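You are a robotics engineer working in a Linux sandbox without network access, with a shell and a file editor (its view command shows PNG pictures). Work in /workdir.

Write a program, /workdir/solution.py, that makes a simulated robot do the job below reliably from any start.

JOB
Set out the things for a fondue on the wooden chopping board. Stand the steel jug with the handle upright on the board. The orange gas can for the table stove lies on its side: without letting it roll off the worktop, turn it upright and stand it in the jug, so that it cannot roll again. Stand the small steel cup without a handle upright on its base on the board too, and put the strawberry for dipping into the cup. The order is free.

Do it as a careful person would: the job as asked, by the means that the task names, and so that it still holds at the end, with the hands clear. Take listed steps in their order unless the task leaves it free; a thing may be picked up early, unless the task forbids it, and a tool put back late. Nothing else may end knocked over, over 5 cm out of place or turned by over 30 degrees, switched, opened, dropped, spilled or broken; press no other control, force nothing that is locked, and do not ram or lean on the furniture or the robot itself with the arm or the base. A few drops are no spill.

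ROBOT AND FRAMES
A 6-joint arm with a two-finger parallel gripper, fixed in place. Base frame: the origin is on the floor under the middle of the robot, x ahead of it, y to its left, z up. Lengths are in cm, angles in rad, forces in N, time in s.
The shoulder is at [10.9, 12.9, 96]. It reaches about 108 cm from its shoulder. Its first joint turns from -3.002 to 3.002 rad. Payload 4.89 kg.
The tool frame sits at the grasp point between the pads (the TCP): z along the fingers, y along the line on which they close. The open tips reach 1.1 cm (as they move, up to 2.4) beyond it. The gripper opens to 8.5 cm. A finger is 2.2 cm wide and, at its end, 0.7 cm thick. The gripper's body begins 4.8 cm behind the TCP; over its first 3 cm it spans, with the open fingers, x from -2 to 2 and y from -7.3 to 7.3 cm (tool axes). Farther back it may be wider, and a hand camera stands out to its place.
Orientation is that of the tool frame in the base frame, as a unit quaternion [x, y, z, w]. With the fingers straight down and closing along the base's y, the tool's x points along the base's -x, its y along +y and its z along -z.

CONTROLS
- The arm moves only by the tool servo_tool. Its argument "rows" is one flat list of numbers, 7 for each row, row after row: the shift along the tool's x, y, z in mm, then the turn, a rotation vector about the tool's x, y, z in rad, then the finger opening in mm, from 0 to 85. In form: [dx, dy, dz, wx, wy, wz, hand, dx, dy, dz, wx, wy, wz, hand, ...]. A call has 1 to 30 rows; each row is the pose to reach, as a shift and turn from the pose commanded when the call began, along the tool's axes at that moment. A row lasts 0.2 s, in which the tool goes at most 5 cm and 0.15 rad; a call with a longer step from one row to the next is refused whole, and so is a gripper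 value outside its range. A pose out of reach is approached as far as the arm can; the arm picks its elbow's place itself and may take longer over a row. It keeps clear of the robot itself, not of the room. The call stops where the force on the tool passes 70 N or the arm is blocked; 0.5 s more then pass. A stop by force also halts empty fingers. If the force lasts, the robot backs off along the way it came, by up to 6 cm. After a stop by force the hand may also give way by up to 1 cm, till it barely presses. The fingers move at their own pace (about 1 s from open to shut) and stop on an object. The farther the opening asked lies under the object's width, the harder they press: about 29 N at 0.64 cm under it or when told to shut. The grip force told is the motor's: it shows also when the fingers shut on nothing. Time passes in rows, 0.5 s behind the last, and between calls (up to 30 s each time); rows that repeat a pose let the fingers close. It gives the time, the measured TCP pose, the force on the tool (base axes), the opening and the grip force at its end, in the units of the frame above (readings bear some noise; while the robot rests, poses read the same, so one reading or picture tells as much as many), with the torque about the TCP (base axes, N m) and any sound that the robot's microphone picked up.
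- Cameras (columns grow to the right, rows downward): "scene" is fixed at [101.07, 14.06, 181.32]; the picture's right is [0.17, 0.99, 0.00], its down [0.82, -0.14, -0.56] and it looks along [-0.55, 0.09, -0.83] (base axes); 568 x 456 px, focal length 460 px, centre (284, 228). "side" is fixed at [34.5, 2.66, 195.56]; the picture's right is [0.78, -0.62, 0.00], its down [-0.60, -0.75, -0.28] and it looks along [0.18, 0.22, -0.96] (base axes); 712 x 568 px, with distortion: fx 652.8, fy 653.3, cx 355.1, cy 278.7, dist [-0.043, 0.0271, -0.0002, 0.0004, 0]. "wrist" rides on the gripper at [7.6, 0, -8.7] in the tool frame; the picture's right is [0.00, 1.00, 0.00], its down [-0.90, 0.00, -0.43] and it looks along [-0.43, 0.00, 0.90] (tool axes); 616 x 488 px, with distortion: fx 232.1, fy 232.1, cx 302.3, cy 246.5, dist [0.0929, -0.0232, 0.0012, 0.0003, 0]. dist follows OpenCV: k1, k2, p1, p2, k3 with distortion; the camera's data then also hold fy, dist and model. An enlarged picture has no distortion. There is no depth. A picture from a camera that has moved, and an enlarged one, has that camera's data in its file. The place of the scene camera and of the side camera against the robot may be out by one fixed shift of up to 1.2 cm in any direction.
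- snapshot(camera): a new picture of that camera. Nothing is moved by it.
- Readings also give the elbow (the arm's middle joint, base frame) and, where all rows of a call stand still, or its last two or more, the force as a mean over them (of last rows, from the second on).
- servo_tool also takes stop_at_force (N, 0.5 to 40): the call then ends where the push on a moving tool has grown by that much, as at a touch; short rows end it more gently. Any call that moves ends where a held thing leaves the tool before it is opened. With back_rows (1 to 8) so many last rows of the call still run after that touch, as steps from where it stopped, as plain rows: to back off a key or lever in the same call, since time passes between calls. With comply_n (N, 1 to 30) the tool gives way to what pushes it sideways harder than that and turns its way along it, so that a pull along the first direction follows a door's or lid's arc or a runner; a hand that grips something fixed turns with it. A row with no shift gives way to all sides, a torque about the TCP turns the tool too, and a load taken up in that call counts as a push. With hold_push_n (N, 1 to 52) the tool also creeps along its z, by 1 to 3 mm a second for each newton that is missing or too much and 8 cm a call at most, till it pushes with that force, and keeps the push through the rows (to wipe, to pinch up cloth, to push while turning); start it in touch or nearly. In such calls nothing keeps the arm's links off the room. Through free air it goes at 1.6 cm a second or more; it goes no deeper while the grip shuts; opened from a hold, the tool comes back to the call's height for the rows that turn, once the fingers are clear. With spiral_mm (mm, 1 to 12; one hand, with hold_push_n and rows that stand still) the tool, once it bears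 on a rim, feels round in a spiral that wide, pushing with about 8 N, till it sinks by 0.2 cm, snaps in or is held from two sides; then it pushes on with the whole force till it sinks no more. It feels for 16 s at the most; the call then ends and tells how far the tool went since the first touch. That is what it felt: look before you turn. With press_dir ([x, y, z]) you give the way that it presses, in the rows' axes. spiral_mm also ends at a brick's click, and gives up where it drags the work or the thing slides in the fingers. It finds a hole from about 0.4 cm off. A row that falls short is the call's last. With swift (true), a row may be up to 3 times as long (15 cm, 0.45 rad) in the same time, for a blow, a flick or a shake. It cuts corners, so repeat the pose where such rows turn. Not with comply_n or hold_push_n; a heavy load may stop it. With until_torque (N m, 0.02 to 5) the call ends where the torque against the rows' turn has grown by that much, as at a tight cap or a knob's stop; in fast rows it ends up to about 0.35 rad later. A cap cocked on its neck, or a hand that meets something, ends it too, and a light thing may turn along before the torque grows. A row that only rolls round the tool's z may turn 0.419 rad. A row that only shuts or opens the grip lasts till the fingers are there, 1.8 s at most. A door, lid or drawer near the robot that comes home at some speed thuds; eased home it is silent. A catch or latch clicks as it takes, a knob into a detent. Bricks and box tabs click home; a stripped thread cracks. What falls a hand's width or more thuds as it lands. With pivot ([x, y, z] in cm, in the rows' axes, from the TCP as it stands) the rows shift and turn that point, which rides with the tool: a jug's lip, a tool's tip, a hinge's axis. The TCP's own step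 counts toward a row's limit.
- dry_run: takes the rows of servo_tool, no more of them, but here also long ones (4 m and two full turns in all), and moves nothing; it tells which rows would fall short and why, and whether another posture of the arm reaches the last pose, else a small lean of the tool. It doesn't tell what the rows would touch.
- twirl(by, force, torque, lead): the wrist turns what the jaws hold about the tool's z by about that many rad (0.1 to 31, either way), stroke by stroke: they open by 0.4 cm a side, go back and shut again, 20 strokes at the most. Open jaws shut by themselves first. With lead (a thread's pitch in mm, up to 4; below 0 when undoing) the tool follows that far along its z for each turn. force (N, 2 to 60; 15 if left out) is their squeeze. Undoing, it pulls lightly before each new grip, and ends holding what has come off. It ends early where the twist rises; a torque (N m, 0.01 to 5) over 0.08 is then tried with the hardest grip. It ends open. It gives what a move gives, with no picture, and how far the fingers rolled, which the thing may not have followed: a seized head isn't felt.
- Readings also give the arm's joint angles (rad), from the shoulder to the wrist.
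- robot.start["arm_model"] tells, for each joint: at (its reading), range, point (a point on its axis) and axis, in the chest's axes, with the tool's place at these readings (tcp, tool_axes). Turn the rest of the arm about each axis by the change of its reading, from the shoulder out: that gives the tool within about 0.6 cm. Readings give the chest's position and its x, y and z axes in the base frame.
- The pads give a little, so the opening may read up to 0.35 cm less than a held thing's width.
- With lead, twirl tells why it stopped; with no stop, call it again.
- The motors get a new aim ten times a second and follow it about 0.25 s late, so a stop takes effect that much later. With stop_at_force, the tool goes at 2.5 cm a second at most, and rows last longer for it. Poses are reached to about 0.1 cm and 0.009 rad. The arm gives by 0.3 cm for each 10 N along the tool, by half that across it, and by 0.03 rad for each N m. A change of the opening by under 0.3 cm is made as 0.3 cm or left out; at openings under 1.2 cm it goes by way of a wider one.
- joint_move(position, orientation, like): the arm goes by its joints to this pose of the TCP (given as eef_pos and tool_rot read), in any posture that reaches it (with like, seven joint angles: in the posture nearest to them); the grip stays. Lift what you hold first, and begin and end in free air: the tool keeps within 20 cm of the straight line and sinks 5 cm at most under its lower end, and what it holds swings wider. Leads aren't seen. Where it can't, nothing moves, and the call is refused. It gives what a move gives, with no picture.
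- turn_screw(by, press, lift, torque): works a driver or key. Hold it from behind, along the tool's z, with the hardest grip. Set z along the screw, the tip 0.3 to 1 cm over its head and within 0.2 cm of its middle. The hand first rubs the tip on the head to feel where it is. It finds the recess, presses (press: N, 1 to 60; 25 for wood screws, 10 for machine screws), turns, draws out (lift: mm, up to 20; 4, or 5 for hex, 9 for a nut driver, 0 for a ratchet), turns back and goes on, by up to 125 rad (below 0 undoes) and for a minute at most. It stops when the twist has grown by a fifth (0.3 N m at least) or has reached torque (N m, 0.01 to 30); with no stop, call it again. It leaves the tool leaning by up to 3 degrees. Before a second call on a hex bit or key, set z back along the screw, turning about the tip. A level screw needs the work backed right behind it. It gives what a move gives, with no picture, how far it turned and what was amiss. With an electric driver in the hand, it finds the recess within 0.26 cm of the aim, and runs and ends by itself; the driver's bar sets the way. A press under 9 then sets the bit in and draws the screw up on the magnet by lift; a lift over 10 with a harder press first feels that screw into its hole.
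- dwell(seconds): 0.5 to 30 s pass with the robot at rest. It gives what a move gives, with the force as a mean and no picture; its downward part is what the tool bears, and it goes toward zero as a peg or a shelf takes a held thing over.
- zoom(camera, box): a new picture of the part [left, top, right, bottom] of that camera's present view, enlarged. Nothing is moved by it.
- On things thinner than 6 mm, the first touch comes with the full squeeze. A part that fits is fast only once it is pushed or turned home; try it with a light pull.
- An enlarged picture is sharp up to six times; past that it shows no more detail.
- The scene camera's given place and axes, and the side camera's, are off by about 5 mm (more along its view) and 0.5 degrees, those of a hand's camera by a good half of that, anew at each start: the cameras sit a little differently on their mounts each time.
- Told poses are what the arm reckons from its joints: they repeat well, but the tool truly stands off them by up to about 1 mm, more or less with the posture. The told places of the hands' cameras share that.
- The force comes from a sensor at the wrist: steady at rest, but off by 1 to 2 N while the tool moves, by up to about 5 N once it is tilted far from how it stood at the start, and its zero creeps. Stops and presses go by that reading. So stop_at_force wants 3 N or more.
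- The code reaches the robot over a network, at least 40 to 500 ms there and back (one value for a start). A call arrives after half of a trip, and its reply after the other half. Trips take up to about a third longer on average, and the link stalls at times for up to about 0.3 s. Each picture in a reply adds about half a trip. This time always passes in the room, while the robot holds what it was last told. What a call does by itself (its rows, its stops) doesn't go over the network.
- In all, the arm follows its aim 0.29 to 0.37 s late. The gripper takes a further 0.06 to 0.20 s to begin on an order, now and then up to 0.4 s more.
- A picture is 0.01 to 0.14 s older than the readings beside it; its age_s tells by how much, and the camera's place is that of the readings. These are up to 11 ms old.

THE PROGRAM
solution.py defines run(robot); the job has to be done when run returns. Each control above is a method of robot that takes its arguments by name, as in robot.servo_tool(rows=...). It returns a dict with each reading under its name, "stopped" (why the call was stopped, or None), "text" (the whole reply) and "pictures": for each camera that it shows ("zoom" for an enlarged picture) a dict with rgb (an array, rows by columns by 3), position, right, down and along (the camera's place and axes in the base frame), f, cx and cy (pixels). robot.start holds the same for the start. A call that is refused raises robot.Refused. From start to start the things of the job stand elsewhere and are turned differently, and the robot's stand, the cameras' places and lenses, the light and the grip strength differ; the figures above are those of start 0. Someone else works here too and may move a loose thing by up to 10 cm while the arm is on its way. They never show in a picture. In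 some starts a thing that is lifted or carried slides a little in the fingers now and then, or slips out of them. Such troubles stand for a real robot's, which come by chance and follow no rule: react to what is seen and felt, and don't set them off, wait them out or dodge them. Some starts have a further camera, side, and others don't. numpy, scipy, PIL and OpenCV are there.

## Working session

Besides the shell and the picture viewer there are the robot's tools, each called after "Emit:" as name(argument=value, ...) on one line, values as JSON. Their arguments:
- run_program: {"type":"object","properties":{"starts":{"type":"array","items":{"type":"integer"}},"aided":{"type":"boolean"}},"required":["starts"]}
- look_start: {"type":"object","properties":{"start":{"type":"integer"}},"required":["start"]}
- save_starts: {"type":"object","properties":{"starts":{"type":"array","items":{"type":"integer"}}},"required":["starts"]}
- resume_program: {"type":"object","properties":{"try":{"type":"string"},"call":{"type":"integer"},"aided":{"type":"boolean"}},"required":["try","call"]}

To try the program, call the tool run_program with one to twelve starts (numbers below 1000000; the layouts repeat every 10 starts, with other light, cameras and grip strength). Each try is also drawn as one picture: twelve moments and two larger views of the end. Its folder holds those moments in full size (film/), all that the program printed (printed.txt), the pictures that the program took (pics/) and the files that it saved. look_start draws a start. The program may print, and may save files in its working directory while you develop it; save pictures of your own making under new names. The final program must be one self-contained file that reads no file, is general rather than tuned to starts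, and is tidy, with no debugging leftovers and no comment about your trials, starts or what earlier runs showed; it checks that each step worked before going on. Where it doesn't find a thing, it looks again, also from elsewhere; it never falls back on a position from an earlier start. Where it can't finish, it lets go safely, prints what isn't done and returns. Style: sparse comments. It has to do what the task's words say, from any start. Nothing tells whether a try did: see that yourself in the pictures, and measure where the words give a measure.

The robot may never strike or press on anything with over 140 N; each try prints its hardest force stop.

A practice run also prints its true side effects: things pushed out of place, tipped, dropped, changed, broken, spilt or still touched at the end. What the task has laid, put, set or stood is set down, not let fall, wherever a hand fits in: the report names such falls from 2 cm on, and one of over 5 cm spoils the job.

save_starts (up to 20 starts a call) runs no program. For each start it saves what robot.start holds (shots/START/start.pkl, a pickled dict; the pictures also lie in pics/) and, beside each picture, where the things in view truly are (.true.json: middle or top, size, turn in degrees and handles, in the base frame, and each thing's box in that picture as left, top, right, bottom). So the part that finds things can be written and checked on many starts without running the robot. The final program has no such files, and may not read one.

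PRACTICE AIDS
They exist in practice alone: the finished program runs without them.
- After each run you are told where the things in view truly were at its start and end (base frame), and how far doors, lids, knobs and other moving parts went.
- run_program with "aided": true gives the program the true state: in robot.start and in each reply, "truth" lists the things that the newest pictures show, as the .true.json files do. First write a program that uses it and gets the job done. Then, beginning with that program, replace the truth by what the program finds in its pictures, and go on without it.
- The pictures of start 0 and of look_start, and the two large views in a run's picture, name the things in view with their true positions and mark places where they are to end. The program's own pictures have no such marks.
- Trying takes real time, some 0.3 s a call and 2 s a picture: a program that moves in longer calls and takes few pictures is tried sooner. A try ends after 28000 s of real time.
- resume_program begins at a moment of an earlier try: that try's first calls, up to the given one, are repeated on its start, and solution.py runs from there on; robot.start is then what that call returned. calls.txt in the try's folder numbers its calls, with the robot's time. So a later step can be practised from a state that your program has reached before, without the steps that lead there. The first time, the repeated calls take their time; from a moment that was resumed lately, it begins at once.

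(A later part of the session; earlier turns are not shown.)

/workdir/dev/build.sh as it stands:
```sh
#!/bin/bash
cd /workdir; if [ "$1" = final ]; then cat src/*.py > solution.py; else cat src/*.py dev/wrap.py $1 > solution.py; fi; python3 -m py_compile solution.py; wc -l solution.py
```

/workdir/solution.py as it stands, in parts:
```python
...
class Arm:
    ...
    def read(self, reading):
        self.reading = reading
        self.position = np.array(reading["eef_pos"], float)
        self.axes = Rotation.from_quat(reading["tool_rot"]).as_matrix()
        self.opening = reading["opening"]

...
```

```bash
cd /workdir; cat src/e_job.py
```

```text
# ---------------------------------------------------------------- the job

@dataclass
class Grasp:
    pose: np.ndarray
    opening: float
    widths: tuple  # the least and the most that the fingers read when they hold the thing
    depth: float  # how far back along `way` the fingers are level with the thing's top
    way: np.ndarray
    final: bool = True  # or else only good for laying the thing where it can be gripped better
    push: np.ndarray = None  # if given, the fingers do not close but shove the thing this far

    @property
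    def hover(self):
        return shifted(self.pose, self.way * (self.depth + LOW_HOVER))

    @property
    def path(self):
        return [self.hover, self.pose] + ([] if self.push is None else [shifted(self.pose, self.push)])


@dataclass
class Load:
    name: str
    thing: object  # as it was when taken
    grasp: Grasp
    balls: np.ndarray  # in the tool frame
    way_out: list


class Job:
    STEPS = {"jug": "the jug is not on the board", "can": "the gas can is not standing in the jug",
             "cup": "the cup is not on the board", "berry": "the strawberry is not in the cup"}
    HOLDERS = {"can": "jug", "berry": "cup"}

    def __init__(self, robot):
        self.robot = robot
        self.arm = Arm(robot)
        self.scene = None
        self.load = None
        self.blocked = []  # grasp poses on the way to which the fingers met something
        self.redo = set()  # things that have to be set down again, even if they seem to be in place
        self.surveys = 0
        self.calibrated = False
        self.random = np.random.default_rng(0)

    # ---- planning

    def loaded_hand(self):
        hand = hand_balls(max(self.arm.opening, self.arm.grip))
        return hand if self.load is None else np.vstack([hand, self.load.balls])

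    def rate(self, options, hand, skip=(), spare=0.35):
        """Of options (cost, poses, result), the best whose path is in reach and clear, with its full cost."""
        lowest, choice = np.inf, None
        for cost, poses, result in sorted(options, key=lambda option: option[0]):
            if cost >= lowest:
                break
            path = np.vstack([poses[0], spaced(poses, 2.0, 0.2)])
            reach, links = self.arm.posture(path)
            if reach.min() < min(spare, reach[0] - 0.2 if self.arm.is_at(path[0], 0.5) else spare):
                continue
            balls = placed(hand, path[:, :3], tool_axes(path[:, 3], path[:, 4]))
            gaps = self.scene.gaps(np.concatenate([balls, links], 1), skip)
            cost += 3 * (np.maximum(1 - gaps / MARGIN, 0) ** 2).sum() + 20 * max(0.6 - gaps[1:].min(), 0)
            cost += 8 * max(spare + 0.5 - reach[1:].min(), 0)
            if cost < lowest and gaps[1:].min() > min(0.1, gaps[0] - 0.1):
                lowest, choice = cost, result
        return lowest, choice

    def cheapest(self, options, hand=None, skip=(), spare=0.35):
        _, choice = self.rate(options, self.loaded_hand() if hand is None else hand, skip, spare)
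        if choice is None:
            raise Setback("no clear way for the hand")
        return choice

    def route(self, goal):
        """Up, across and down if that will do, or else by way of some other pose."""
        start = self.arm.pose
        sideways = heading(bearing(goal - start) + np.pi / 2)
        detours = (0, -8, 8, -16, 16) if apart(start, goal) > 6 else (0,)
        ways = []
        for height in np.arange(min(start[2], goal[2]), max(start[2], self.scene.worktop + 44) + 1, 1.5):
            first, last = self.arm.raised(start, height), self.arm.raised(goal, height)
            for detour in detours:
                via = self.arm.raised(shifted((first + last) / 2, detour * sideways), height)
                ways.append((0, np.array([start, first, via, last, goal])))
        for _ in range(150):
            via = start + self.random.random(5) * (goal - start) + self.random.normal(0, [9, 9, 0, 0, 0.2])
            via[2] = max(start[2], goal[2]) + self.random.uniform(0, 12)
            ways.append((20, np.array([start, via, shifted(goal, UP * (via[2] - goal[2])), goal])))
        options = []
        for cost, poses in ways:
            cost += 0.05 * np.linalg.norm(np.diff(poses[:, :3], axis=0), axis=1).sum()
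            options.append((cost + (0.02 if self.load is None else 0.25) * poses[:, 2].max(), poses, poses[1:]))
        return self.cheapest(options, spare=0.0)

    def travel(self, goal):
        for _ in range(4):
            slipped = self.arm.move(*self.route(goal), step=4.0 if self.load is None else 1.5)
            if self.load is not None:
                self.check_hold()
            if not slipped:
                return
        raise Setback("the load keeps slipping")

    def upright(self, foot, up, spot, yaw):
        """The pose at which a load stands on a spot, given its foot and its up in the tool frame."""
        tilt = np.arctan2(-up[0], -up[2])
        return self.arm.posed(spot - tool_axes(yaw, tilt) @ foot, yaw, tilt)

    def turn_cost(self, pose):
        return 0.4 * abs(pose[3] - self.arm.azimuth(pose)) + 0.4 * abs(pose[3] - self.arm.pose[3])

    # ---- looking

    def overview(self, azimuth, radius, height, tilt=0.0):
        """A picture from high above everything."""
        goal = self.arm.posed(at_height(self.arm.base + radius * heading(azimuth), height - 12), azimuth, tilt)
        goal = self.arm.raised(goal, height)
        if self.scene is None:
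            self.arm.move(self.arm.raised(self.arm.pose, height), goal)
        else:
            self.travel(goal)
        return self.arm.look()

    def set_up(self):
        """Finds the board and all else, then calibrates the hand camera over the board."""
        arm, pictures = self.arm, self.robot.start["pictures"]
        area, height = Map(arm.base, 90, 1.5), arm.base[2] - 3
        scores, _ = area.bars([View(pictures["scene"]), View(pictures["wrist"])], height, "wood",
                              BOARD_LENGTH / 2, BOARD_WIDTH / 2, 18)
        _, rough = area.peak(scores, height)
        for swing in (0, -0.5, 0.5, -1.0, -1.5):
            view = self.overview(arm.azimuth(rough) + swing, 50, height + 42)
            board = find_board(view.picture, view.blockers, height)
            if board is not None:
                break
        else:
            raise Setback("the board was not found")
        self.scene, arm.gain = Scene(board), board.balance([view])
        views = self.survey()
        self.calibrate(views)
        self.take_stock([arm.view(view.picture, view.blockers) for view in views])

    def calibrate(self, views):
        arm, board = self.arm, self.scene.board
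        poses = [arm.posed(board.centre + 8 * UP - 7 * heading(yaw), yaw) for yaw in turns(16)]
        self.travel(self.cheapest([(self.turn_cost(pose), [shifted(pose, 20 * UP), pose], pose) for pose in poses]))
        fingers = arm.view(arm.look().picture)

        def outline(p, view):
            if view is fingers:
                points, across, used = finger_outline(arm.position, arm.axes, view.eye)
            else:
                points, across, used = Board(p[:3], p[3]).outline(view.eye)
            return view.as_seen(points, p[4:]), across, used

        spread = [2, 2, 2, 0.1, 0.8, 0.8, 0.8, 0.01, 0.01, 0.01]
        p, support = fit(outline, [*board.centre, board.angle, *np.zeros(6)], spread, views + [fingers], "warmth",
                         (1.0, 0.7, 0.4, 0.25))
        if support < 0.6:
            raise Setback("the hand camera could not be calibrated")
        self.scene.board, self.calibrated = Board(p[:3], p[3]), True
        arm.mount, arm.gain = p[4:], board.balance(views)

    def survey(self):
        """Pictures of the worktop from the board round to straight ahead, and wider if need be."""
        board, shift = self.scene.board, (0, 1, -1)[self.surveys % 3]
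        self.surveys += 1
        side = self.arm.azimuth(board.centre)
        fan = np.linspace(side, side - np.copysign(max(abs(side), 0.8), side), 3) + np.copysign(0.1, side) + 0.1 * shift
        height, views = board.centre[2] + 42, []
        for stops in ([(a, 48, 0) for a in fan] + [(a, 68, 0.25) for a in fan[::-1]],
                      [(a, 58, 0.1) for a in np.linspace(2 * fan[0] - fan[1], 2 * fan[2] - fan[1], 6)]):
            views += [self.overview(azimuth, radius + 2 * shift, height, tilt) for azimuth, radius, tilt in stops]
            self.take_stock(views)
            if None not in self.scene.things.values():
                break
        return views

    def take_stock(self, views):
        middle = np.mean([view.eye for view in views], 0)
        middle += 12 * heading(self.arm.azimuth(middle))
        self.scene.find_clutter(views, middle, 60)
        for name in self.scene.things:
            self.note(name, self.scene.find(name, views, middle, 60), views)

    def note(self, name, thing, views):
        known, self.scene.things[name] = self.scene.things[name], thing
        if name == "jug" and isinstance(thing, Vessel):
            above = [view for view in views if view.eye[2] > thing.top + 9]
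            thing.votes = sum(map(thing.handle_votes, above), np.zeros(120))
            if isinstance(known, Vessel) and known.votes is not None:
                thing.votes += known.votes * (0.8 if apart(known.foot, thing.foot) < 1 else 0.1)

    def sight(self, name, view=None):
        """Finds a thing afresh from where the hand is. Gives how far it lies from where it was."""
        known, view = self.scene.things[name], view or self.arm.look(self.load and self.load.balls)
        found = self.scene.find(name, [view], known.centre, 13)
        if found is None:
            return None
        self.note(name, found, [view])
        return float(np.linalg.norm(found.centre - known.centre))

    def confirm(self, name, view=None):
        moved = self.sight(name, view)
        if moved is None:
            raise Setback(f"the {name} is out of sight")
        return moved

    def has_shifted(self, name):
        """A last look from between the fingers, from where a lying thing's place along its axis is vague."""
        known = self.scene.things[name]
        found = self.scene.find(name, [self.arm.look()], known.centre, 13) or known
        return apart(found.centre, known.centre) > (1.5 if isinstance(known, (Can, Tipped)) else 0.6)

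    def review(self, *names):
        """Looks from above whether things are where they were left."""
        middle = np.mean([self.scene.things[name].centre for name in names], 0)
        view = self.overview(self.arm.azimuth(middle), max(apart(middle, self.arm.base), 48), self.scene.worktop + 34)
        for name in names:
            self.confirm(name, view)

    def is_in_place(self, name):
        things = self.scene.things
        thing = things[name]
        if name not in self.HOLDERS:
            return isinstance(thing, Vessel) and self.scene.board.inset(thing.foot) > thing.shape.rim + 0.5
        holder = things[self.HOLDERS[name]]
        if thing is None or not isinstance(holder, Vessel):
            return False
        return apart(thing.centre, holder.foot) < holder.shape.rim - 1

    # ---- taking and leaving

    def grasps(self, thing):
        """Ways to grip a thing, each with its cost. The first is the best where there is room."""
        kinds = {Vessel: self.rim_grasps, Tipped: self.tipped_grasps, Can: self.can_grasps, Berry: self.berry_grasps}
        return kinds[type(thing)](thing)

    def shoves(self, name):
        """Pushes along its axis that take a lying thing to where it can be gripped."""
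        scene, thing = self.scene, self.scene.things[name]
        if not (isinstance(thing, Tipped) or isinstance(thing, Can) and not thing.standing):
            return
        half, girth = np.linalg.norm(thing.centre - thing.base), thing.centre[2] - thing.foot[2]
        for sign, distance in product((1, -1), (3, 5.5, 8)):
            way = sign * heading(bearing(thing.axis))
            there = thing.moved(thing.foot + distance * way, 0)
            scene.things[name] = None
            free = scene.gaps(there.balls() + [0, 0, 0.5, 0]) > -0.2
            scene.things[name] = there
            cost = self.best_grasp(name, self.grasps(there))[0] if free else np.inf
            scene.things[name] = thing
            if cost == np.inf or scene.level(there.foot) != scene.level(thing.foot):
                continue
            for turn, behind in zip(turns(4), (2, 4, 2, 4)):
                pose = self.arm.posed(thing.centre - (half + behind) * way + (girth - 1.6) * UP, bearing(way) + turn)
                yield cost + distance + 5 * behind, Grasp(pose, 2.5, None, 4.2, UP, push=(distance + 0.9) * way)

    def shove(self, name, grasp):
        arm, thing = self.arm, self.scene.things[name]
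        arm.move(grasp.path[-1], step=0.3, touch=10)
        self.scene.things[name] = thing.moved(thing.foot + at_height(arm.position - grasp.pose[:3], 0), 0)
        back = shifted(arm.pose, -unit(grasp.push))
        arm.move(back, arm.raised(back, grasp.hover[2] + HIGH_HOVER), step=1.0)

    def home_in(self, name):
        """Sinks over a thing, looking and correcting, until the open fingers are around it."""
        arm, near, loyalty = self.arm, False, 0
        arm.grip = OPEN
        for _ in range(12):
            grasp = (self.best_grasp(name, self.grasps(self.scene.things[name]), loyalty)[1]
                     or self.best_grasp(name, self.shoves(name), loyalty)[1])
            if grasp is None:
                raise Setback(f"no room to grasp the {name}")
            hover = grasp.hover
            if near and arm.is_at(hover, 0.4, 0.15):
                arm.grip = grasp.opening
                arm.move(hover)
                arm.set_grip(grasp.opening)
                blocked = arm.move(grasp.pose, step=0.5, touch=5)
                if blocked or self.has_shifted(name):
                    self.blocked += [grasp.pose] if blocked else []
                    arm.move(hover)
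                elif grasp.push is None:
                    return grasp
                else:
                    self.shove(name, grasp)
            else:
                goal = arm.raised(hover, hover[2] + (0 if near else HIGH_HOVER))
                if self.scene.gaps(placed(self.loaded_hand(), goal[:3], tool_axes(*goal[3:]))) < 1:
                    arm.set_grip(min(arm.grip, grasp.opening))
                self.travel(goal)
            if self.confirm(name) < 2:
                near, loyalty = True, loyalty + 4 * near
            else:
                near, loyalty = False, 0
        raise Setback(f"the fingers did not get around the {name}")

    def best_grasp(self, name, grasps, loyalty=0):
        """Cost and grasp. Those that the hand does not hover over yet cost `loyalty` more."""
        options = {}
        for cost, grasp in grasps:
            cost += self.turn_cost(grasp.pose) + loyalty * (not self.arm.is_at(grasp.hover, 0.6, 0.3))
< truncated lines 309-409 >
...ad.way_out[-2::-1], step=0.3, touch=4.5)
            self.let_go(load.grasp.way)
        elif load is not None and arm.is_at(load.grasp.pose, 1.0):
            self.let_go(load.grasp.way)
        self.load = None
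        arm.move(arm.raised(arm.pose, self.scene.worktop + 24), step=0.5, touch=8)
        arm.grip = OPEN

    def withdraw(self):
        """Sets down what is held, where it came from or else right here, and lifts the hand."""
        try:
            self.recover()
        except Setback:
            if self.load is not None:
                self.arm.move(shifted(self.arm.pose, UP * (self.scene.worktop + 2 - self.arm.position[2])),
                              step=0.3, touch=4.5)
                self.let_go(-self.arm.axes[:, 2])
            self.recover()

    # ---- the jug and the cup

    def rim_grasps(self, vessel):
        top = at_height(vessel.foot, vessel.top)
        for side in turns(24):
            if vessel.shape is CUP:
                yield 0.0, Grasp(self.arm.posed(top - 0.8 * UP, side), OPEN, CUP_WIDTHS, 0.8 + fingertip(OPEN), UP)
            off_balance = 0.0 if vessel.handle is None else abs(wrap(side - vessel.handle - np.pi))
            point = top + (vessel.shape.rim - 0.07) * heading(side) - RIM_GRIP * UP
            for quarter, tilt in product((-np.pi / 2, np.pi / 2), (0.0, 0.25, 0.5)):
                pose = self.arm.posed(point + 2.4 * tilt * UP, side + quarter, tilt)
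                yield 8 + 1.5 * off_balance + 8 * tilt, Grasp(pose, 3.2, WALL_WIDTHS, RIM_GRIP + 2.7, UP)

    def tipped_grasps(self, vessel):
        """Grasps at the mouth, leaning halfway between how it lies and how it will stand, and ways out of a corner."""
        def along(point, way, tilt):
            for flip in (0, 1):
                pose = self.arm.posed(point, bearing(way) + np.pi * flip, tilt * (-1) ** flip)
                yield pose, -tool_axes(*pose[3:])[:, 2]

        axis, pitch = vessel.axis, np.arcsin(vessel.axis[2])
        if vessel.shape is CUP:
            for lean, depth, rise in product((0.8, 0.6, 1.0, 0.4, 0.0, -0.4), (1.5, 4.0), (0.0, 0.6, 1.2)):
                final = lean > 0 and depth < 2 and rise < 1
                cost = 6 * abs(lean - 0.8 * final) + 10 * rise + 40 * (not final)
                for pose, back in along(vessel.mouth - depth * axis + rise * UP, axis, pitch - lean):
                    yield cost, Grasp(pose, OPEN, CUP_WIDTHS, 5.0, back, final)
            return
        beside = np.sign(np.cos(vessel.roll)) * vessel.left
        for lean, side in product((0.8, 1.0, 0.65), (-1, 1)):
            point = vessel.mouth + side * (JUG.rim - 0.2) * beside + (0.5 + 0.2 * side) * UP + (0.7 - 1.6 * lean) * axis
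            for pose, back in along(point, axis, pitch - lean):
                yield 11 + 10 * abs(lean - 0.85) + 3 * side, Grasp(pose, 3.2, WALL_WIDTHS, 4.5, back)
        root, outward = vessel.strut
        for lean in (0.5, 0.35, 0.7):
            for pose, back in along(root + STRUT_GRIP * outward, outward, -lean):
                yield 40 + 20 * abs(lean - 0.5), Grasp(shifted(pose, 1.7 * back), 3.2, WALL_WIDTHS, 4.0, back, False)

    def place_vessel(self, name):
        grasp = self.home_in(name)
        self.arm.set_grip(0)
        self.take(name, grasp)
        self.set_on_board()

    # ---- the gas can

    def can_grasps(self, can):
        """Grasps near the nozzle, leaning so that the hand ends above the upright can, and ways out of a corner."""
        yaws = turns(24) if can.standing else [bearing(can.axis)]
        leans = {0.55: 0, 0.45: 1, 0.7: 1.2, 0.35: 10}  # and their costs
        for yaw, lean, opening, rise in product(yaws, leans, (OPEN, 7.7, 7.2), (0.0, 0.5)):
            tilt = (np.pi / 2 if can.standing else np.arcsin(can.axis[2])) - lean
            pose = self.arm.posed(can.base + CAN_GRIP * can.axis + rise * UP, yaw, tilt)
            way = -tool_axes(yaw, tilt)[:, 2] if can.standing else UP
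            yield leans[lean] + 4 * rise + 8 * (OPEN - opening), Grasp(pose, opening, CAN_WIDTHS, 5.5, way)
        places = [*product((5, 7, 9, 11), (0, -0.4, 0.4)), *product((1.5, 3), (0, 0.4, 0.8)), (13, -0.4), (14.5, -0.8)]
        for (along, tilt), rise, flip, opening in product(places, (0.3, 0.8, 1.25), (0, 1), (7.7, 7.2)):
            if not can.standing:
                point = can.base + along * can.axis + rise * UP
                pose = self.arm.posed(point, bearing(can.axis) + np.pi * flip, tilt * (-1) ** flip)
                cost = 45 + 2 * abs(along - 8) + 10 * rise + 5 * abs(tilt) + 8 * (OPEN - opening)
                yield cost, Grasp(pose, opening, CAN_WIDTHS, 5.5, UP, final=False)

    def can_in_hand(self, view, believed):
        """The can in the tool frame, as the picture shows it."""
        position, axes = self.arm.position, self.arm.axes

        def held(p):
            axis = np.array([-np.sin(p[0]), p[3], -np.cos(p[0])])
            return Can(p[1] * np.array([axis[2], 0, -axis[0]]) + [0, p[2], 0] - CAN_GRIP * axis, unit(axis))

        def outline(p, view):
            can = held(p)
            points, across, used = Can(position + axes @ can.base, axes @ can.axis).outline(view.eye)
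            return points, across, used & (np.arange(len(used)) % 30 < 19) & (np.arange(len(used)) < 60)

        tilt = np.arctan2(-believed.axis[0], -believed.axis[2])
        fits = [fit(outline, [tilt + lean, 0, 0, 0], [0.3, 1.0, 0.2, 0.02], [view], "redness", (0.8, 0.4, 0.2), 0.1)
                for lean in (0, -0.2, 0.2, -0.4, 0.4, 0.6)]
        p, support = max(fits, key=lambda pair: pair[1])
        if support < 0.5:
            raise Setback("the can does not sit in the fingers as it should")
        return held(p)

    def poses_in_jug(self, held):
        floor = self.scene.things["jug"].foot + VESSEL_FLOOR * UP
        return [self.upright(held.base, held.axis, floor, yaw) for yaw in self.arm.pose[3] + turns(24)]

    def way_into_jug(self, held):
        options = []
        for pose in self.poses_in_jug(held):
            back = shifted(pose, -tool_axes(*pose[3:])[:, 2] * 7)
            turn = abs(pose[3] - self.arm.pose[3])
            options.append((turn + 3 * turn ** 2, [shifted(pose, (CAN_HOVER + 1) * UP), pose, back], pose))
        return self.cheapest(options, hand_balls(OPEN), ["jug"])

    def look_past(self, held):
        """A picture with the can in the hand, and the can as it shows there."""
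        arm = self.arm
        view = arm.look(as_balls(held.core(), CAN_RADIUS + 0.5))
        held = self.can_in_hand(arm.view(view.picture), held)
        self.load.balls = held.balls()
        return view, held

    def seek_jug(self, held):
        """Sights the jug from beside it, where the can in the hand does not hide it."""
        misses = 0
        for _ in range(6):
            options = []
            for pose, aside in product(self.poses_in_jug(held), (-9, 9)):
                above, ahead = shifted(pose, CAN_HOVER * UP), heading(pose[3])
                stand = shifted(above, aside * np.cross(UP, ahead) - (7 + 3 * misses) * ahead)
                cost = 2 * self.turn_cost(stand) + (-1) ** misses * 0.1 * apart(stand, self.arm.position)
                options.append((cost, [above, stand], stand))
            self.travel(self.cheapest(options))
            view, held = self.look_past(held)
            jug = self.scene.things["jug"]
            found = self.scene.find("jug", [view], jug.foot, 13)
            if found is None:
                misses += 1
            elif apart(found.foot, jug.foot) > 0.7:
                jug.foot = found.foot
            elif self.is_in_place("jug"):
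                return held
            else:
                break
        raise Setback("the jug is not ready for the can")

    def place_can(self):
        arm = self.arm
        grasp = self.home_in("can")
        arm.set_grip(0)
        can = self.scene.things["can"]
        held = Can((can.base - arm.position) @ arm.axes, can.axis @ arm.axes)
        self.take("can", grasp)
        if not grasp.final:
            return self.set_on_board()
        held = self.seek_jug(held)
        for _ in range(3):
            inside = self.way_into_jug(held)
            self.travel(shifted(inside, CAN_HOVER * UP))
            before, held = held, self.look_past(held)[1]
            if np.linalg.norm(held.base - before.base) < 0.4:
                break
        self.lower(inside, 2.8)
        self.let_go(-arm.axes[:, 2])
        self.scene.things["can"] = Can(self.scene.things["jug"].foot + VESSEL_FLOOR * UP, UP)
        self.review("jug", "can")

    # ---- the strawberry

    def berry_grasps(self, berry):
        for turn, opening, tilt in product(turns(24), (4.6, 3.8), (0.0, 0.3)):
            yaw = berry.angle + turn
            pose = self.arm.posed(berry.centre - tool_axes(yaw, tilt)[:, 2] * (fingertip(2.8) - 0.55), yaw, tilt)
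            askew = berry.askew(yaw)
            if askew < 0.3 or opening > 4:
                cost = 12 * askew ** 2 + 40 * (askew > 0.3) + 10 * tilt + 8 * (4.6 - opening)
                yield cost, Grasp(pose, opening, None, 2.0, UP, final=askew < 0.5)

    def gauge_berry(self):
        """The strawberry's reach to either side along the closing line, from the TCP."""
        arm, berry = self.arm, self.scene.things["berry"]
        view = arm.look_closely(arm.look(), berry.centre, 4.5)
        red, green = berry_pixels(view, berry.centre)
        if len(red) < 100:
            raise Setback("the berry is out of sight")
        rays = view.rays(np.vstack([red, green])) @ arm.axes
        eye = (view.eye - arm.position) @ arm.axes
        distance = np.linalg.norm(((berry.centre - view.eye) @ arm.axes)[[0, 2]])
        return np.percentile(eye[1] + distance * rays[:, 1] / np.hypot(rays[:, 0], rays[:, 2]), [0.05, 99.95])

    def pinch(self, width):
        """Closes in steps too fine to bruise, each from a wider opening, until the pads touch."""
        for opening in np.arange(width + 0.2, width - 0.3, -0.015):
            self.arm.set_grip(opening + 0.35, 1)
            self.arm.set_grip(opening)
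            if self.arm.squeeze() > 0.3:
                return
        self.arm.set_grip(width + 1.2)
        raise Setback("the fingers did not touch the berry")

    def over_cup(self, gap, yaw):
        cup = self.scene.things["cup"]
        return self.arm.posed(at_height(cup.foot, cup.top + fingertip(self.arm.grip) + gap), yaw)

    def way_into_cup(self):
        options = [(self.turn_cost(self.over_cup(0, yaw)), [self.over_cup(5, yaw), self.over_cup(-CUP_DIP, yaw)], yaw)
                   for yaw in self.arm.pose[3] + turns(24)]
        yaw = self.rate(options, self.loaded_hand(), ["cup"])[1]
        if yaw is None:
            self.redo.add("cup")
            raise Setback("the cup stands where the hand does not fit over it")
        return yaw

    def seek_cup(self):
        """Centres the hand over the cup and gives the yaw at which it fits in."""
        yaw, gap, misses = self.way_into_cup(), 4.5, 0
        for _ in range(8):
            goal = self.over_cup(gap, yaw)
            if misses:
                goal = shifted(goal, (0, 7, -7)[misses % 3] * heading(yaw))
                goal = self.arm.raised(goal, goal[2] + 10)
            self.travel(goal)
            moved = self.sight("cup")
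            if moved is None:
                gap, misses = 4.5, misses + 1
            elif moved >= 2:
                yaw, gap, misses = self.way_into_cup(), 4.5, 0
            elif moved < 0.15 and gap < 4.5:
                return yaw
            else:
                gap, misses = 2.0, 0
        raise Setback("the hand did not get over the cup")

    def put_into_cup(self):
        arm, width = self.arm, self.arm.grip
        for dip, slack in ((CUP_DIP, 0.32), (2.0, 0.6), (1.7, 0.9)):
            yaw = self.seek_cup()
            arm.move(self.over_cup(2.0, yaw))
            arm.move(self.over_cup(-dip, yaw), step=0.3, touch=3)
            if arm.position[2] < self.over_cup(-1.55, yaw)[2]:
                arm.set_grip(width + slack, 4)
                arm.set_grip(width)
            arm.move(self.over_cup(4.5, yaw), step=1.0)
            if not self.holds():
                return
        raise Setback("the berry did not get into the cup")

    def place_berry(self):
        arm, berry, cup = self.arm, self.scene.things["berry"], self.scene.things["cup"]
        if apart(berry.centre, cup.foot) < BERRY_ROOM and self.best_grasp("berry", self.grasps(berry))[1] is None:
            return self.redo.add("cup")
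        grasp = self.home_in("berry")
        left, right = self.gauge_berry()
        arm.move(shifted(arm.pose, arm.axes[:, 1] * (left + right) / 2))
        self.pinch(right - left)
        self.take("berry", grasp)
        if not grasp.final:
            return self.set_on_board()
        self.put_into_cup()
        self.load, self.scene.things["berry"] = None, Berry(self.scene.things["cup"].centre)
        arm.grip = OPEN
        self.review("cup", "berry")

    # ---- all of it

    def left_to_do(self):
        return [name for name in self.STEPS if self.scene is None or name in self.redo or not self.is_in_place(name)]

    def next_step(self, tries):
        left = self.left_to_do()
        ready = [name for name in left
                 if self.scene.things[name] is not None and self.HOLDERS.get(name) not in left and tries[name] < 8]
        return min(ready, key=lambda name: tries[name] // 2, default=None)

    def carry_out(self):
        steps = {"jug": lambda: self.place_vessel("jug"), "can": self.place_can,
                 "cup": lambda: self.place_vessel("cup"), "berry": self.place_berry}
        tries, searches, reviews, unsure = dict.fromkeys(steps, 0), 0, 0, False
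        for _ in range(32):
            try:
                if not self.calibrated:
                    self.set_up()
                elif unsure:
                    self.withdraw()
                    self.survey()
                name, unsure = self.next_step(tries), False
                if name is not None:
                    tries[name] += 1
                    steps[name]()
                elif not self.left_to_do() and reviews < 2:
                    reviews += 1
                    self.review(*steps)
                    if not self.left_to_do():
                        return
                elif self.left_to_do() and searches < 3:
                    searches, unsure = searches + 1, True
                else:
                    return
            except (Setback, self.robot.Refused) as trouble:
                print(f"Setback: {trouble}.")
                unsure = True
        if self.scene is not None:
            self.withdraw()


def run(robot):
    job = Job(robot)
    try:
        job.carry_out()
    except (Setback, robot.Refused) as trouble:
        print(f"Stopping: {trouble}.")
    for name in job.left_to_do():
        print(f"Not done: {Job.STEPS[name]}.")
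```

```bash
cd /workdir; dev/build.sh final; python3 -m py_compile solution.py && awk 'length>120' solution.py | wc -l; wc -l solution.py; diff solution.py good_030.py; grep -n -i -E "truth|open\(|pickle|debug|log\(|trial|start [0-9]" solution.py
```

```text
1758 solution.py
0
1758 solution.py
53d52
< BERRY_ROOM = 13.0  # how far a vessel has to stand from the strawberry to leave the hand room
1414,1415c1413
<             crowding = max(BERRY_ROOM - apart(spot, origin.centre), 0)
<             yield apart(spot, best) + 5 * crowding + 60 * (self.arm.posture(above)[0].min() < 2), spot
---
>             yield apart(spot, best) + 60 * (self.arm.posture(above)[0].min() < 2), spot
1694,1696c1692
<         arm, berry, cup = self.arm, self.scene.things["berry"], self.scene.things["cup"]
<         if apart(berry.centre, cup.foot) < BERRY_ROOM and self.best_grasp("berry", self.grasps(berry))[1] is None:
<             return self.redo.add("cup")
---
>         arm = self.arm
264:        return np.log(self.smooth.mean(-1) + 25)
272:        return np.log(self.smooth[..., 1:].mean(-1) + 40)
```

Emit:
run_program(starts=[80,81,82,83,84,85,86,87,88,89])

```text
start 80: the program ran to its end; ended at 271 s after 130 calls; force stops 0; side effects: none; picture: runs/031_start80/film.png
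truly, at the start (base frame, cm): steel jug middle [71.0, 30.0, 96.5], turned 45.0 degrees; chopping board top [37.1, 32.8, 92.9], turned -37.0 degrees; butane cartridge middle [48.9, 54.9, 93.7], turned 45.0 degrees; jug top [69.6, 28.6, 90.9], turned 45.0 degrees; steel cup middle [76.4, 8.5, 94.4], turned 56.0 degrees; strawberry middle [65.9, 3.6, 91.5], turned -56.0 degrees; chopping board middle [37.1, 32.8, 91.7], turned -37.0 degrees
truly, at the end (base frame, cm): steel jug middle [37.4, 40.5, 99.0], turned 134.0 degrees; chopping board top [37.1, 32.8, 92.9], turned -37.0 degrees; butane cartridge middle [38.9, 39.1, 102.6], turned 106.0 degrees; jug top [38.8, 39.0, 93.4], turned 134.0 degrees; steel cup middle [46.7, 25.7, 96.9], turned 56.0 degrees; strawberry middle [47.0, 25.7, 94.4], turned -54.0 degrees; chopping board middle [37.1, 32.8, 91.7], turned -37.0 degrees; sesame oil bottle middle [65.3, 49.8, 102.0], turned -106.0 degrees; soy sauce bottle middle [75.9, 47.7, 100.5], turned -100.0 degrees
truly, parts that move: top island spatula drawer slides from 0 (shut) to 610 (open) mm: 0 at the start, 0 to 0 on the way, 0 at the end

start 81: the program ran to its end; ended at 270 s after 126 calls; force stops 0; side effects: none; picture: runs/031_start81/film.png
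truly, at the start (base frame, cm): steel jug middle [83.1, 21.7, 96.5], turned 45.0 degrees; chopping board top [39.7, 31.2, 92.9], turned -38.0 degrees; butane cartridge middle [61.0, 46.5, 93.7], turned 45.0 degrees; jug top [81.7, 20.2, 90.9], turned 45.0 degrees; steel cup middle [67.2, 10.4, 94.4], turned 33.0 degrees; strawberry middle [83.8, 2.6, 91.5], turned -90.0 degrees; chopping board middle [39.7, 31.2, 91.7], turned -38.0 degrees
truly, at the end (base frame, cm): steel jug middle [31.5, 40.0, 99.0], turned 106.0 degrees; chopping board top [39.7, 31.2, 92.9], turned -38.0 degrees; butane cartridge middle [32.0, 38.4, 102.6], turned -149.0 degrees; jug top [32.0, 38.0, 93.4], turned 106.0 degrees; steel cup middle [48.9, 23.6, 96.9], turned 37.0 degrees; strawberry middle [49.1, 23.4, 94.4], turned -73.0 degrees; chopping board middle [39.7, 31.2, 91.7], turned -38.0 degrees; sesame oil bottle middle [77.4, 41.4, 102.0], turned -106.0 degrees

start 82: the program ran to its end; ended at 320 s after 162 calls; force stops 0; side effects: none; picture: runs/031_start82/film.png
truly, at the start (base frame, cm): steel jug middle [58.6, 46.9, 96.5], turned 80.0 degrees; chopping board top [28.2, 38.4, 92.9], turned -50.0 degrees; butane cartridge middle [49.5, 65.0, 93.7], turned 45.0 degrees; jug top [58.3, 44.8, 90.9], turned 80.0 degrees; steel cup middle [73.7, 16.3, 94.4], turned 73.0 degrees; strawberry middle [55.1, 25.1, 91.5], turned -73.0 degrees; chopping board middle [28.2, 38.4, 91.7], turned -50.0 degrees
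truly, at the end (base frame, cm): steel jug middle [30.8, 46.0, 99.0], turned 105.0 degrees; chopping board top [28.2, 38.4, 92.9], turned -50.0 degrees; butane cartridge middle [31.2, 44.1, 102.6], turned -60.0 degrees; jug top [31.4, 44.0, 93.4], turned 105.0 degrees; steel cup middle [35.8, 29.1, 96.9], turned 73.0 degrees; strawberry middle [36.1, 29.1, 94.4], turned -57.0 degrees; chopping board middle [28.2, 38.4, 91.7], turned -50.0 degrees
Setback: the can is not in the fingers.

start 83: the program ran to its end; ended at 219 s after 114 calls; force stops 0; side effects: none; picture: runs/031_start83/film.png
truly, at the start (base frame, cm): steel jug middle [73.8, 30.3, 96.5], turned -144.0 degrees; chopping board top [31.1, 35.9, 92.9], turned -43.0 degrees; butane cartridge middle [51.3, 46.0, 93.7], turned 45.0 degrees; steel cup middle [83.3, 20.2, 94.4], turned 148.0 degrees; strawberry middle [57.7, 5.7, 91.5], turned 125.0 degrees
truly, at the end (base frame, cm): steel jug middle [32.1, 41.4, 99.0], turned -145.0 degrees; chopping board top [31.1, 35.9, 92.9], turned -43.0 degrees; butane cartridge middle [33.8, 42.8, 102.6], turned 164.0 degrees; jug top [33.8, 42.6, 93.4], turned -145.0 degrees; steel cup middle [39.9, 27.7, 96.9], turned 148.0 degrees; strawberry middle [39.9, 27.8, 94.4], turned 132.0 degrees; chopping board middle [31.1, 35.9, 91.7], turned -43.0 degrees
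truly, parts that move: top island spatula drawer slides from 0 (shut) to 610 (open) mm: 0 at the start, 0 to 0 on the way, 0 at the end

start 84: the program ran to its end; ended at 209 s after 111 calls; force stops 0; side effects: none; picture: runs/031_start84/film.png
truly, at the start (base frame, cm): steel jug middle [71.6, 21.6, 96.5], turned 141.0 degrees; chopping board top [33.0, 36.4, 92.9], turned -33.0 degrees; butane cartridge middle [52.9, 54.6, 93.7], turned 45.0 degrees; jug top [73.2, 20.3, 90.9], turned 141.0 degrees; steel cup middle [66.4, 8.6, 94.4], turned 126.0 degrees; strawberry middle [50.1, -2.8, 91.5], turned -125.0 degrees
truly, at the end (base frame, cm): steel jug middle [32.7, 43.8, 99.0], turned 141.0 degrees; chopping board top [33.0, 36.4, 92.9], turned -33.0 degrees; butane cartridge middle [34.2, 42.7, 102.6], turned 106.0 degrees; jug top [34.3, 42.5, 93.4], turned 141.0 degrees; steel cup middle [43.0, 30.0, 96.9], turned 127.0 degrees; strawberry middle [43.1, 29.7, 94.4], turned -124.0 degrees; chopping board middle [33.0, 36.4, 91.7], turned -33.0 degrees; sesame oil bottle middle [69.3, 49.5, 102.0], turned -106.0 degrees

start 85: the program ran to its end; ended at 281 s after 143 calls; force stops 0; side effects: none; picture: runs/031_start85/film.png
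truly, at the start (base frame, cm): steel jug middle [71.7, 30.7, 96.5], turned 45.0 degrees; chopping board top [32.4, 37.3, 92.9], turned 130.0 degrees; butane cartridge middle [49.5, 55.5, 93.7], turned 45.0 degrees; jug top [70.2, 29.2, 90.9], turned 45.0 degrees; steel cup middle [71.8, -0.8, 94.4], turned -58.0 degrees; strawberry middle [60.8, -2.9, 91.5], turned -92.0 degrees; chopping board middle [32.4, 37.3, 91.7], turned 130.0 degrees
truly, at the end (base frame, cm): steel jug middle [36.4, 43.1, 99.0], turned -17.0 degrees; chopping board top [32.4, 37.3, 92.9], turned 130.0 degrees; butane cartridge middle [34.5, 43.8, 102.6], turned 105.0 degrees; jug top [34.4, 43.7, 93.4], turned -17.0 degrees; steel cup middle [40.0, 28.1, 96.9], turned -28.0 degrees; strawberry middle [40.2, 27.9, 94.4], turned -90.0 degrees; chopping board middle [32.4, 37.3, 91.7], turned 130.0 degrees; sesame oil bottle middle [66.0, 50.4, 102.0], turned -106.0 degrees

start 86: the program ran to its end; ended at 255 s after 126 calls; force stops 0; side effects: none; picture: runs/031_start86/film.png
truly, at the start (base frame, cm): steel jug middle [89.5, 29.4, 96.5], turned 45.0 degrees; chopping board top [44.9, 37.1, 92.9], turned -18.0 degrees; butane cartridge middle [67.4, 54.3, 93.7], turned 45.0 degrees; jug top [88.0, 27.9, 90.9], turned 45.0 degrees; steel cup middle [88.7, 8.3, 94.4], turned 59.0 degrees; strawberry middle [67.7, 7.1, 91.5], turned -89.0 degrees; chopping board middle [44.9, 37.1, 91.7], turned -18.0 degrees
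truly, at the end (base frame, cm): steel jug middle [43.9, 45.3, 99.0], turned 102.0 degrees; chopping board top [44.9, 37.1, 92.9], turned -18.0 degrees; butane cartridge middle [44.3, 43.3, 102.6], turned 135.0 degrees; jug top [44.3, 43.2, 93.4], turned 102.0 degrees; steel cup middle [56.3, 33.4, 96.9], turned 58.0 degrees; strawberry middle [56.0, 33.2, 94.4], turned -78.0 degrees; chopping board middle [44.9, 37.1, 91.7], turned -18.0 degrees; sesame oil bottle middle [83.8, 49.1, 102.0], turned -106.0 degrees
truly, parts that move: top island spatula drawer slides from 0 (shut) to 610 (open) mm: 0 at the start, 0 to 0 on the way, 0 at the end

start 87: the program ran to its end; ended at 217 s after 125 calls; force stops 0; side effects: none; picture: runs/031_start87/film.png
truly, at the start (base frame, cm): steel jug middle [83.4, 10.7, 96.5], turned -144.0 degrees; chopping board top [40.9, 36.5, 92.9], turned 136.0 degrees; butane cartridge middle [50.1, 56.1, 93.7], turned 45.0 degrees; jug top [85.1, 12.0, 90.9], turned -144.0 degrees; steel cup middle [67.0, 11.6, 94.4], turned -37.0 degrees; strawberry middle [50.7, 9.6, 91.5], turned 131.0 degrees
truly, at the end (base frame, cm): steel jug middle [41.3, 42.1, 99.0], turned -142.0 degrees; chopping board top [40.9, 36.5, 92.9], turned 136.0 degrees; butane cartridge middle [42.8, 43.5, 102.6], turned 121.0 degrees; jug top [42.9, 43.4, 93.4], turned -142.0 degrees; steel cup middle [49.3, 28.1, 96.9], turned -37.0 degrees; strawberry middle [49.5, 28.1, 94.4], turned 100.0 degrees; chopping board middle [40.9, 36.5, 91.7], turned 136.0 degrees; sesame oil bottle middle [66.5, 51.0, 102.0], turned -106.0 degrees; soy sauce bottle middle [77.1, 48.9, 100.5], turned -100.0 degrees

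start 88: the program ran to its end; ended at 240 s after 131 calls; force stops 0; side effects: none; picture: runs/031_start88/film.png
truly, at the start (base frame, cm): steel jug middle [63.8, 29.8, 96.5], turned 45.0 degrees; chopping board top [30.1, 33.1, 92.9], turned -37.0 degrees; butane cartridge middle [41.6, 54.7, 93.7], turned 45.0 degrees; jug top [62.3, 28.4, 90.9], turned 45.0 degrees; steel cup middle [67.2, 13.6, 94.4], turned -10.0 degrees; strawberry middle [53.1, -5.4, 91.5], turned 46.0 degrees; chopping board middle [30.1, 33.1, 91.7], turned -37.0 degrees; sesame oil bottle middle [58.0, 49.6, 102.0], turned -106.0 degrees; soy sauce bottle middle [68.6, 47.5, 100.5], turned -100.0 degrees
truly, at the end (base frame, cm): steel jug middle [32.7, 39.3, 99.0], turned -14.0 degrees; chopping board top [30.1, 33.1, 92.9], turned -37.0 degrees; butane cartridge middle [30.8, 39.9, 102.6], turned 32.0 degrees; jug top [30.7, 39.8, 93.4], turned -14.0 degrees; steel cup middle [39.7, 25.8, 96.9], turned -8.0 degrees; strawberry middle [39.8, 26.0, 94.4], turned 49.0 degrees; chopping board middle [30.1, 33.1, 91.7], turned -37.0 degrees; sesame oil bottle middle [58.0, 49.6, 102.0], turned -106.0 degrees; soy sauce bottle middle [68.6, 47.5, 100.5], turned -100.0 degrees

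start 89: the program ran to its end; ended at 233 s after 136 calls; force stops 0; side effects: none; picture: runs/031_start89/film.png
truly, at the start (base frame, cm): steel jug middle [88.5, 16.0, 96.5], turned -26.0 degrees; chopping board top [40.8, 34.7, 92.9], turned -22.0 degrees; butane cartridge middle [61.5, 60.5, 93.7], turned 45.0 degrees; jug top [86.7, 16.9, 90.9], turned -26.0 degrees; steel cup middle [67.7, 4.9, 94.4], turned -47.0 degrees; strawberry middle [78.9, -7.2, 91.5], turned -70.0 degrees; chopping board middle [40.8, 34.7, 91.7], turned -22.0 degrees
truly, at the end (base frame, cm): steel jug middle [41.7, 41.1, 99.0], turned -24.0 degrees; chopping board top [40.8, 34.7, 92.9], turned -22.0 degrees; butane cartridge middle [39.7, 42.0, 102.6], turned 120.0 degrees; jug top [39.8, 41.9, 93.4], turned -24.0 degrees; steel cup middle [51.8, 30.2, 96.9], turned -49.0 degrees; strawberry middle [52.0, 30.0, 94.4], turned -68.0 degrees; chopping board middle [40.8, 34.7, 91.7], turned -22.0 degrees; sesame oil bottle middle [78.0, 55.4, 102.0], turned -106.0 degrees
truly, parts that move: top island spatula drawer slides from 0 (shut) to 610 (open) mm: 0 at the start, 0 to 0 on the way, 0 at the end
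```

```bash
cd /workdir; sed -n 1,70p solution.py | grep -n -E "BOARD|JUG|CUP|CAN_" ; python3 - <<'EOF'
import numpy as np, re
src=open('solution.py').read()
ns={}
exec(src,ns)
L,W=ns['BOARD_LENGTH'],ns['BOARD_WIDTH']
print(L,W,ns['JUG'],ns['CUP'])
D={80:((37.1,32.8,-37),(38.8,39.0,93.4),(38.9,39.1,102.6),(46.7,25.7,96.9),(47.0,25.7,94.4)),
81:((39.7,31.2,-38),(32.0,38.0,93.4),(32.0,38.4,102.6),(48.9,23.6,96.9),(49.1,23.4,94.4)),
82:((28.2,38.4,-50),(31.4,44.0,93.4),(31.2,44.1,102.6),(35.8,29.1,96.9),(36.1,29.1,94.4)),
83:((31.1,35.9,-43),(33.8,42.6,93.4),(33.8,42.8,102.6),(39.9,27.7,96.9),(39.9,27.8,94.4)),
84:((33.0,36.4,-33),(34.3,42.5,93.4),(34.2,42.7,102.6),(43.0,30.0,96.9),(43.1,29.7,94.4)),
85:((32.4,37.3,130),(34.4,43.7,93.4),(34.5,43.8,102.6),(40.0,28.1,96.9),(40.2,27.9,94.4)),
86:((44.9,37.1,-18),(44.3,43.2,93.4),(44.3,43.3,102.6),(56.3,33.4,96.9),(56.0,33.2,94.4)),
87:((40.9,36.5,136),(42.9,43.4,93.4),(42.8,43.5,102.6),(49.3,28.1,96.9),(49.5,28.1,94.4)),
88:((30.1,33.1,-37),(30.7,39.8,93.4),(30.8,39.9,102.6),(39.7,25.8,96.9),(39.8,26.0,94.4)),
89:((40.8,34.7,-22),(39.8,41.9,93.4),(39.7,42.0,102.6),(51.8,30.2,96.9),(52.0,30.0,94.4))}
for s,(b,j,c,u,r) in D.items():
    a=np.radians(b[2]); R=np.array([[np.cos(a),np.sin(a)],[-np.sin(a),np.cos(a)]])
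    ins=lambda p:(lambda q:min(L/2-abs(q[0]),W/2-abs(q[1])))(R@(np.array(p[:2])-b[:2]))
    print(s,'jug rim inside edge %.1f'%(ins(j)-ns['JUG'].rim),'cup %.1f'%(ins(u)-ns['CUP'].rim),'can-jug %.1f'%np.hypot(c[0]-j[0],c[1]-j[1]),'berry-cup %.1f'%np.hypot(u[0]-r[0],u[1]-r[1]))
EOF
for s in 80 81 82 83 84 85 86 87 88 89; do echo "== $s: $(cat runs/031_start$s/printed.txt | head -5)"; done; ls runs/031_start82 runs/031_start82/film; cat runs/031_start82/calls.txt | sed -n 30,90p | cut -c1-200
```

```text
35:JUG = Shape(rim=4.65, foot=4.15, height=12.0)
36:CUP = Shape(rim=3.47, foot=2.8, height=7.8)
40:BOARD_LENGTH, BOARD_WIDTH, BOARD_THICKNESS, BOARD_BEVEL = 45.0, 30.0, 2.5, 0.4
41:BOARD_COLOUR, CLIPPED = np.array([232.0, 174.0, 85.0]), 248
42:CAN_RADIUS, CAN_LENGTH = 3.2, 18.5
43:CAN_PROFILE = ([0.0, 15.5, 16.2, 17.0, 17.6, CAN_LENGTH], [3.2, 3.2, 2.9, 1.9, 1.05, 0.4])
47:WALL_WIDTHS, CUP_WIDTHS, CAN_WIDTHS = (0.15, 1.7), (5.8, 7.5), (5.85, 6.95)
50:CAN_GRIP = 14.0  # from the can's base, so that the fingers stay above the jug's rim
51:CAN_HOVER = JUG.height + 2.6
54:CUP_DIP = 2.85  # how far fingers that hold the strawberry fit into the cup
45.0 30.0 Shape(rim=4.65, foot=4.15, height=12.0) Shape(rim=3.47, foot=2.8, height=7.8)
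80 jug rim inside edge 4.4 cup 7.1 can-jug 0.1 berry-cup 0.3
81 jug rim inside edge 7.6 cup 7.1 can-jug 0.4 berry-cup 0.3
82 jug rim inside edge 4.3 cup 7.0 can-jug 0.2 berry-cup 0.3
83 jug rim inside edge 3.6 cup 7.0 can-jug 0.2 berry-cup 0.1
84 jug rim inside edge 4.5 cup 7.2 can-jug 0.2 berry-cup 0.3
85 jug rim inside edge 4.7 cup 7.1 can-jug 0.1 berry-cup 0.3
86 jug rim inside edge 4.7 cup 7.0 can-jug 0.1 berry-cup 0.4
87 jug rim inside edge 4.0 cup 7.2 can-jug 0.1 berry-cup 0.2
88 jug rim inside edge 4.6 cup 7.0 can-jug 0.1 berry-cup 0.2
89 jug rim inside edge 4.0 cup 7.1 can-jug 0.1 berry-cup 0.3
== 80: 
== 81: 
== 82: Setback: the can is not in the fingers.
== 83: 
== 84: 
== 85: 
== 86: 
== 87: 
== 88: 
== 89: 
runs/031_start82:
calls.txt
film
film.png
pics
printed.txt
solution.py

runs/031_start82/film:
00_0s.png
01_19s.png
02_52s.png
03_72s.png
04_89s.png
05_109s.png
06_142s.png
07_170s.png
08_203s.png
09_240s.png
10_282s.png
11_320s.png
30 70.9 s servo_tool
31 72.3 s servo_tool
32 74.1 s servo_tool
33 76.6 s servo_tool
34 78.2 s servo_tool
35 78.4 s snapshot
36 82.4 s servo_tool
37 83.8 s servo_tool
38 84.0 s snapshot
39 86.8 s servo_tool
40 87.1 s snapshot
41 89.3 s servo_tool
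42 90.6 s servo_tool
43 94.8 s servo_tool
44 95.0 s snapshot
45 97.3 s servo_tool
46 100.9 s servo_tool
47 103.9 s servo_tool
48 109.2 s servo_tool
49 113.2 s servo_tool
50 113.5 s snapshot
51 116.3 s servo_tool
52 116.6 s snapshot
53 119.5 s servo_tool
54 119.7 s snapshot
55 122.2 s servo_tool
56 122.5 s snapshot
57 125.8 s servo_tool
58 126.1 s snapshot
59 129.3 s servo_tool
60 130.7 s servo_tool
61 130.9 s snapshot
62 142.2 s servo_tool
63 143.6 s servo_tool
64 143.8 s snapshot
65 146.2 s servo_tool
66 146.5 s snapshot
67 148.5 s servo_tool
68 149.8 s servo_tool
69 153.7 s servo_tool
70 154.0 s snapshot
71 156.4 s servo_tool
72 160.0 s servo_tool
73 166.2 s servo_tool
74 169.5 s servo_tool
75 169.8 s snapshot
76 173.3 s servo_tool
77 173.6 s snapshot
78 179.7 s servo_tool
79 185.7 s servo_tool
80 188.7 s servo_tool
81 190.5 s servo_tool
82 193.0 s servo_tool
83 198.0 s servo_tool
84 198.2 s snapshot
85 202.7 s servo_tool
86 204.0 s servo_tool
87 204.3 s snapshot
88 207.0 s servo_tool
89 207.2 s snapshot
90 208.9 s servo_tool
```

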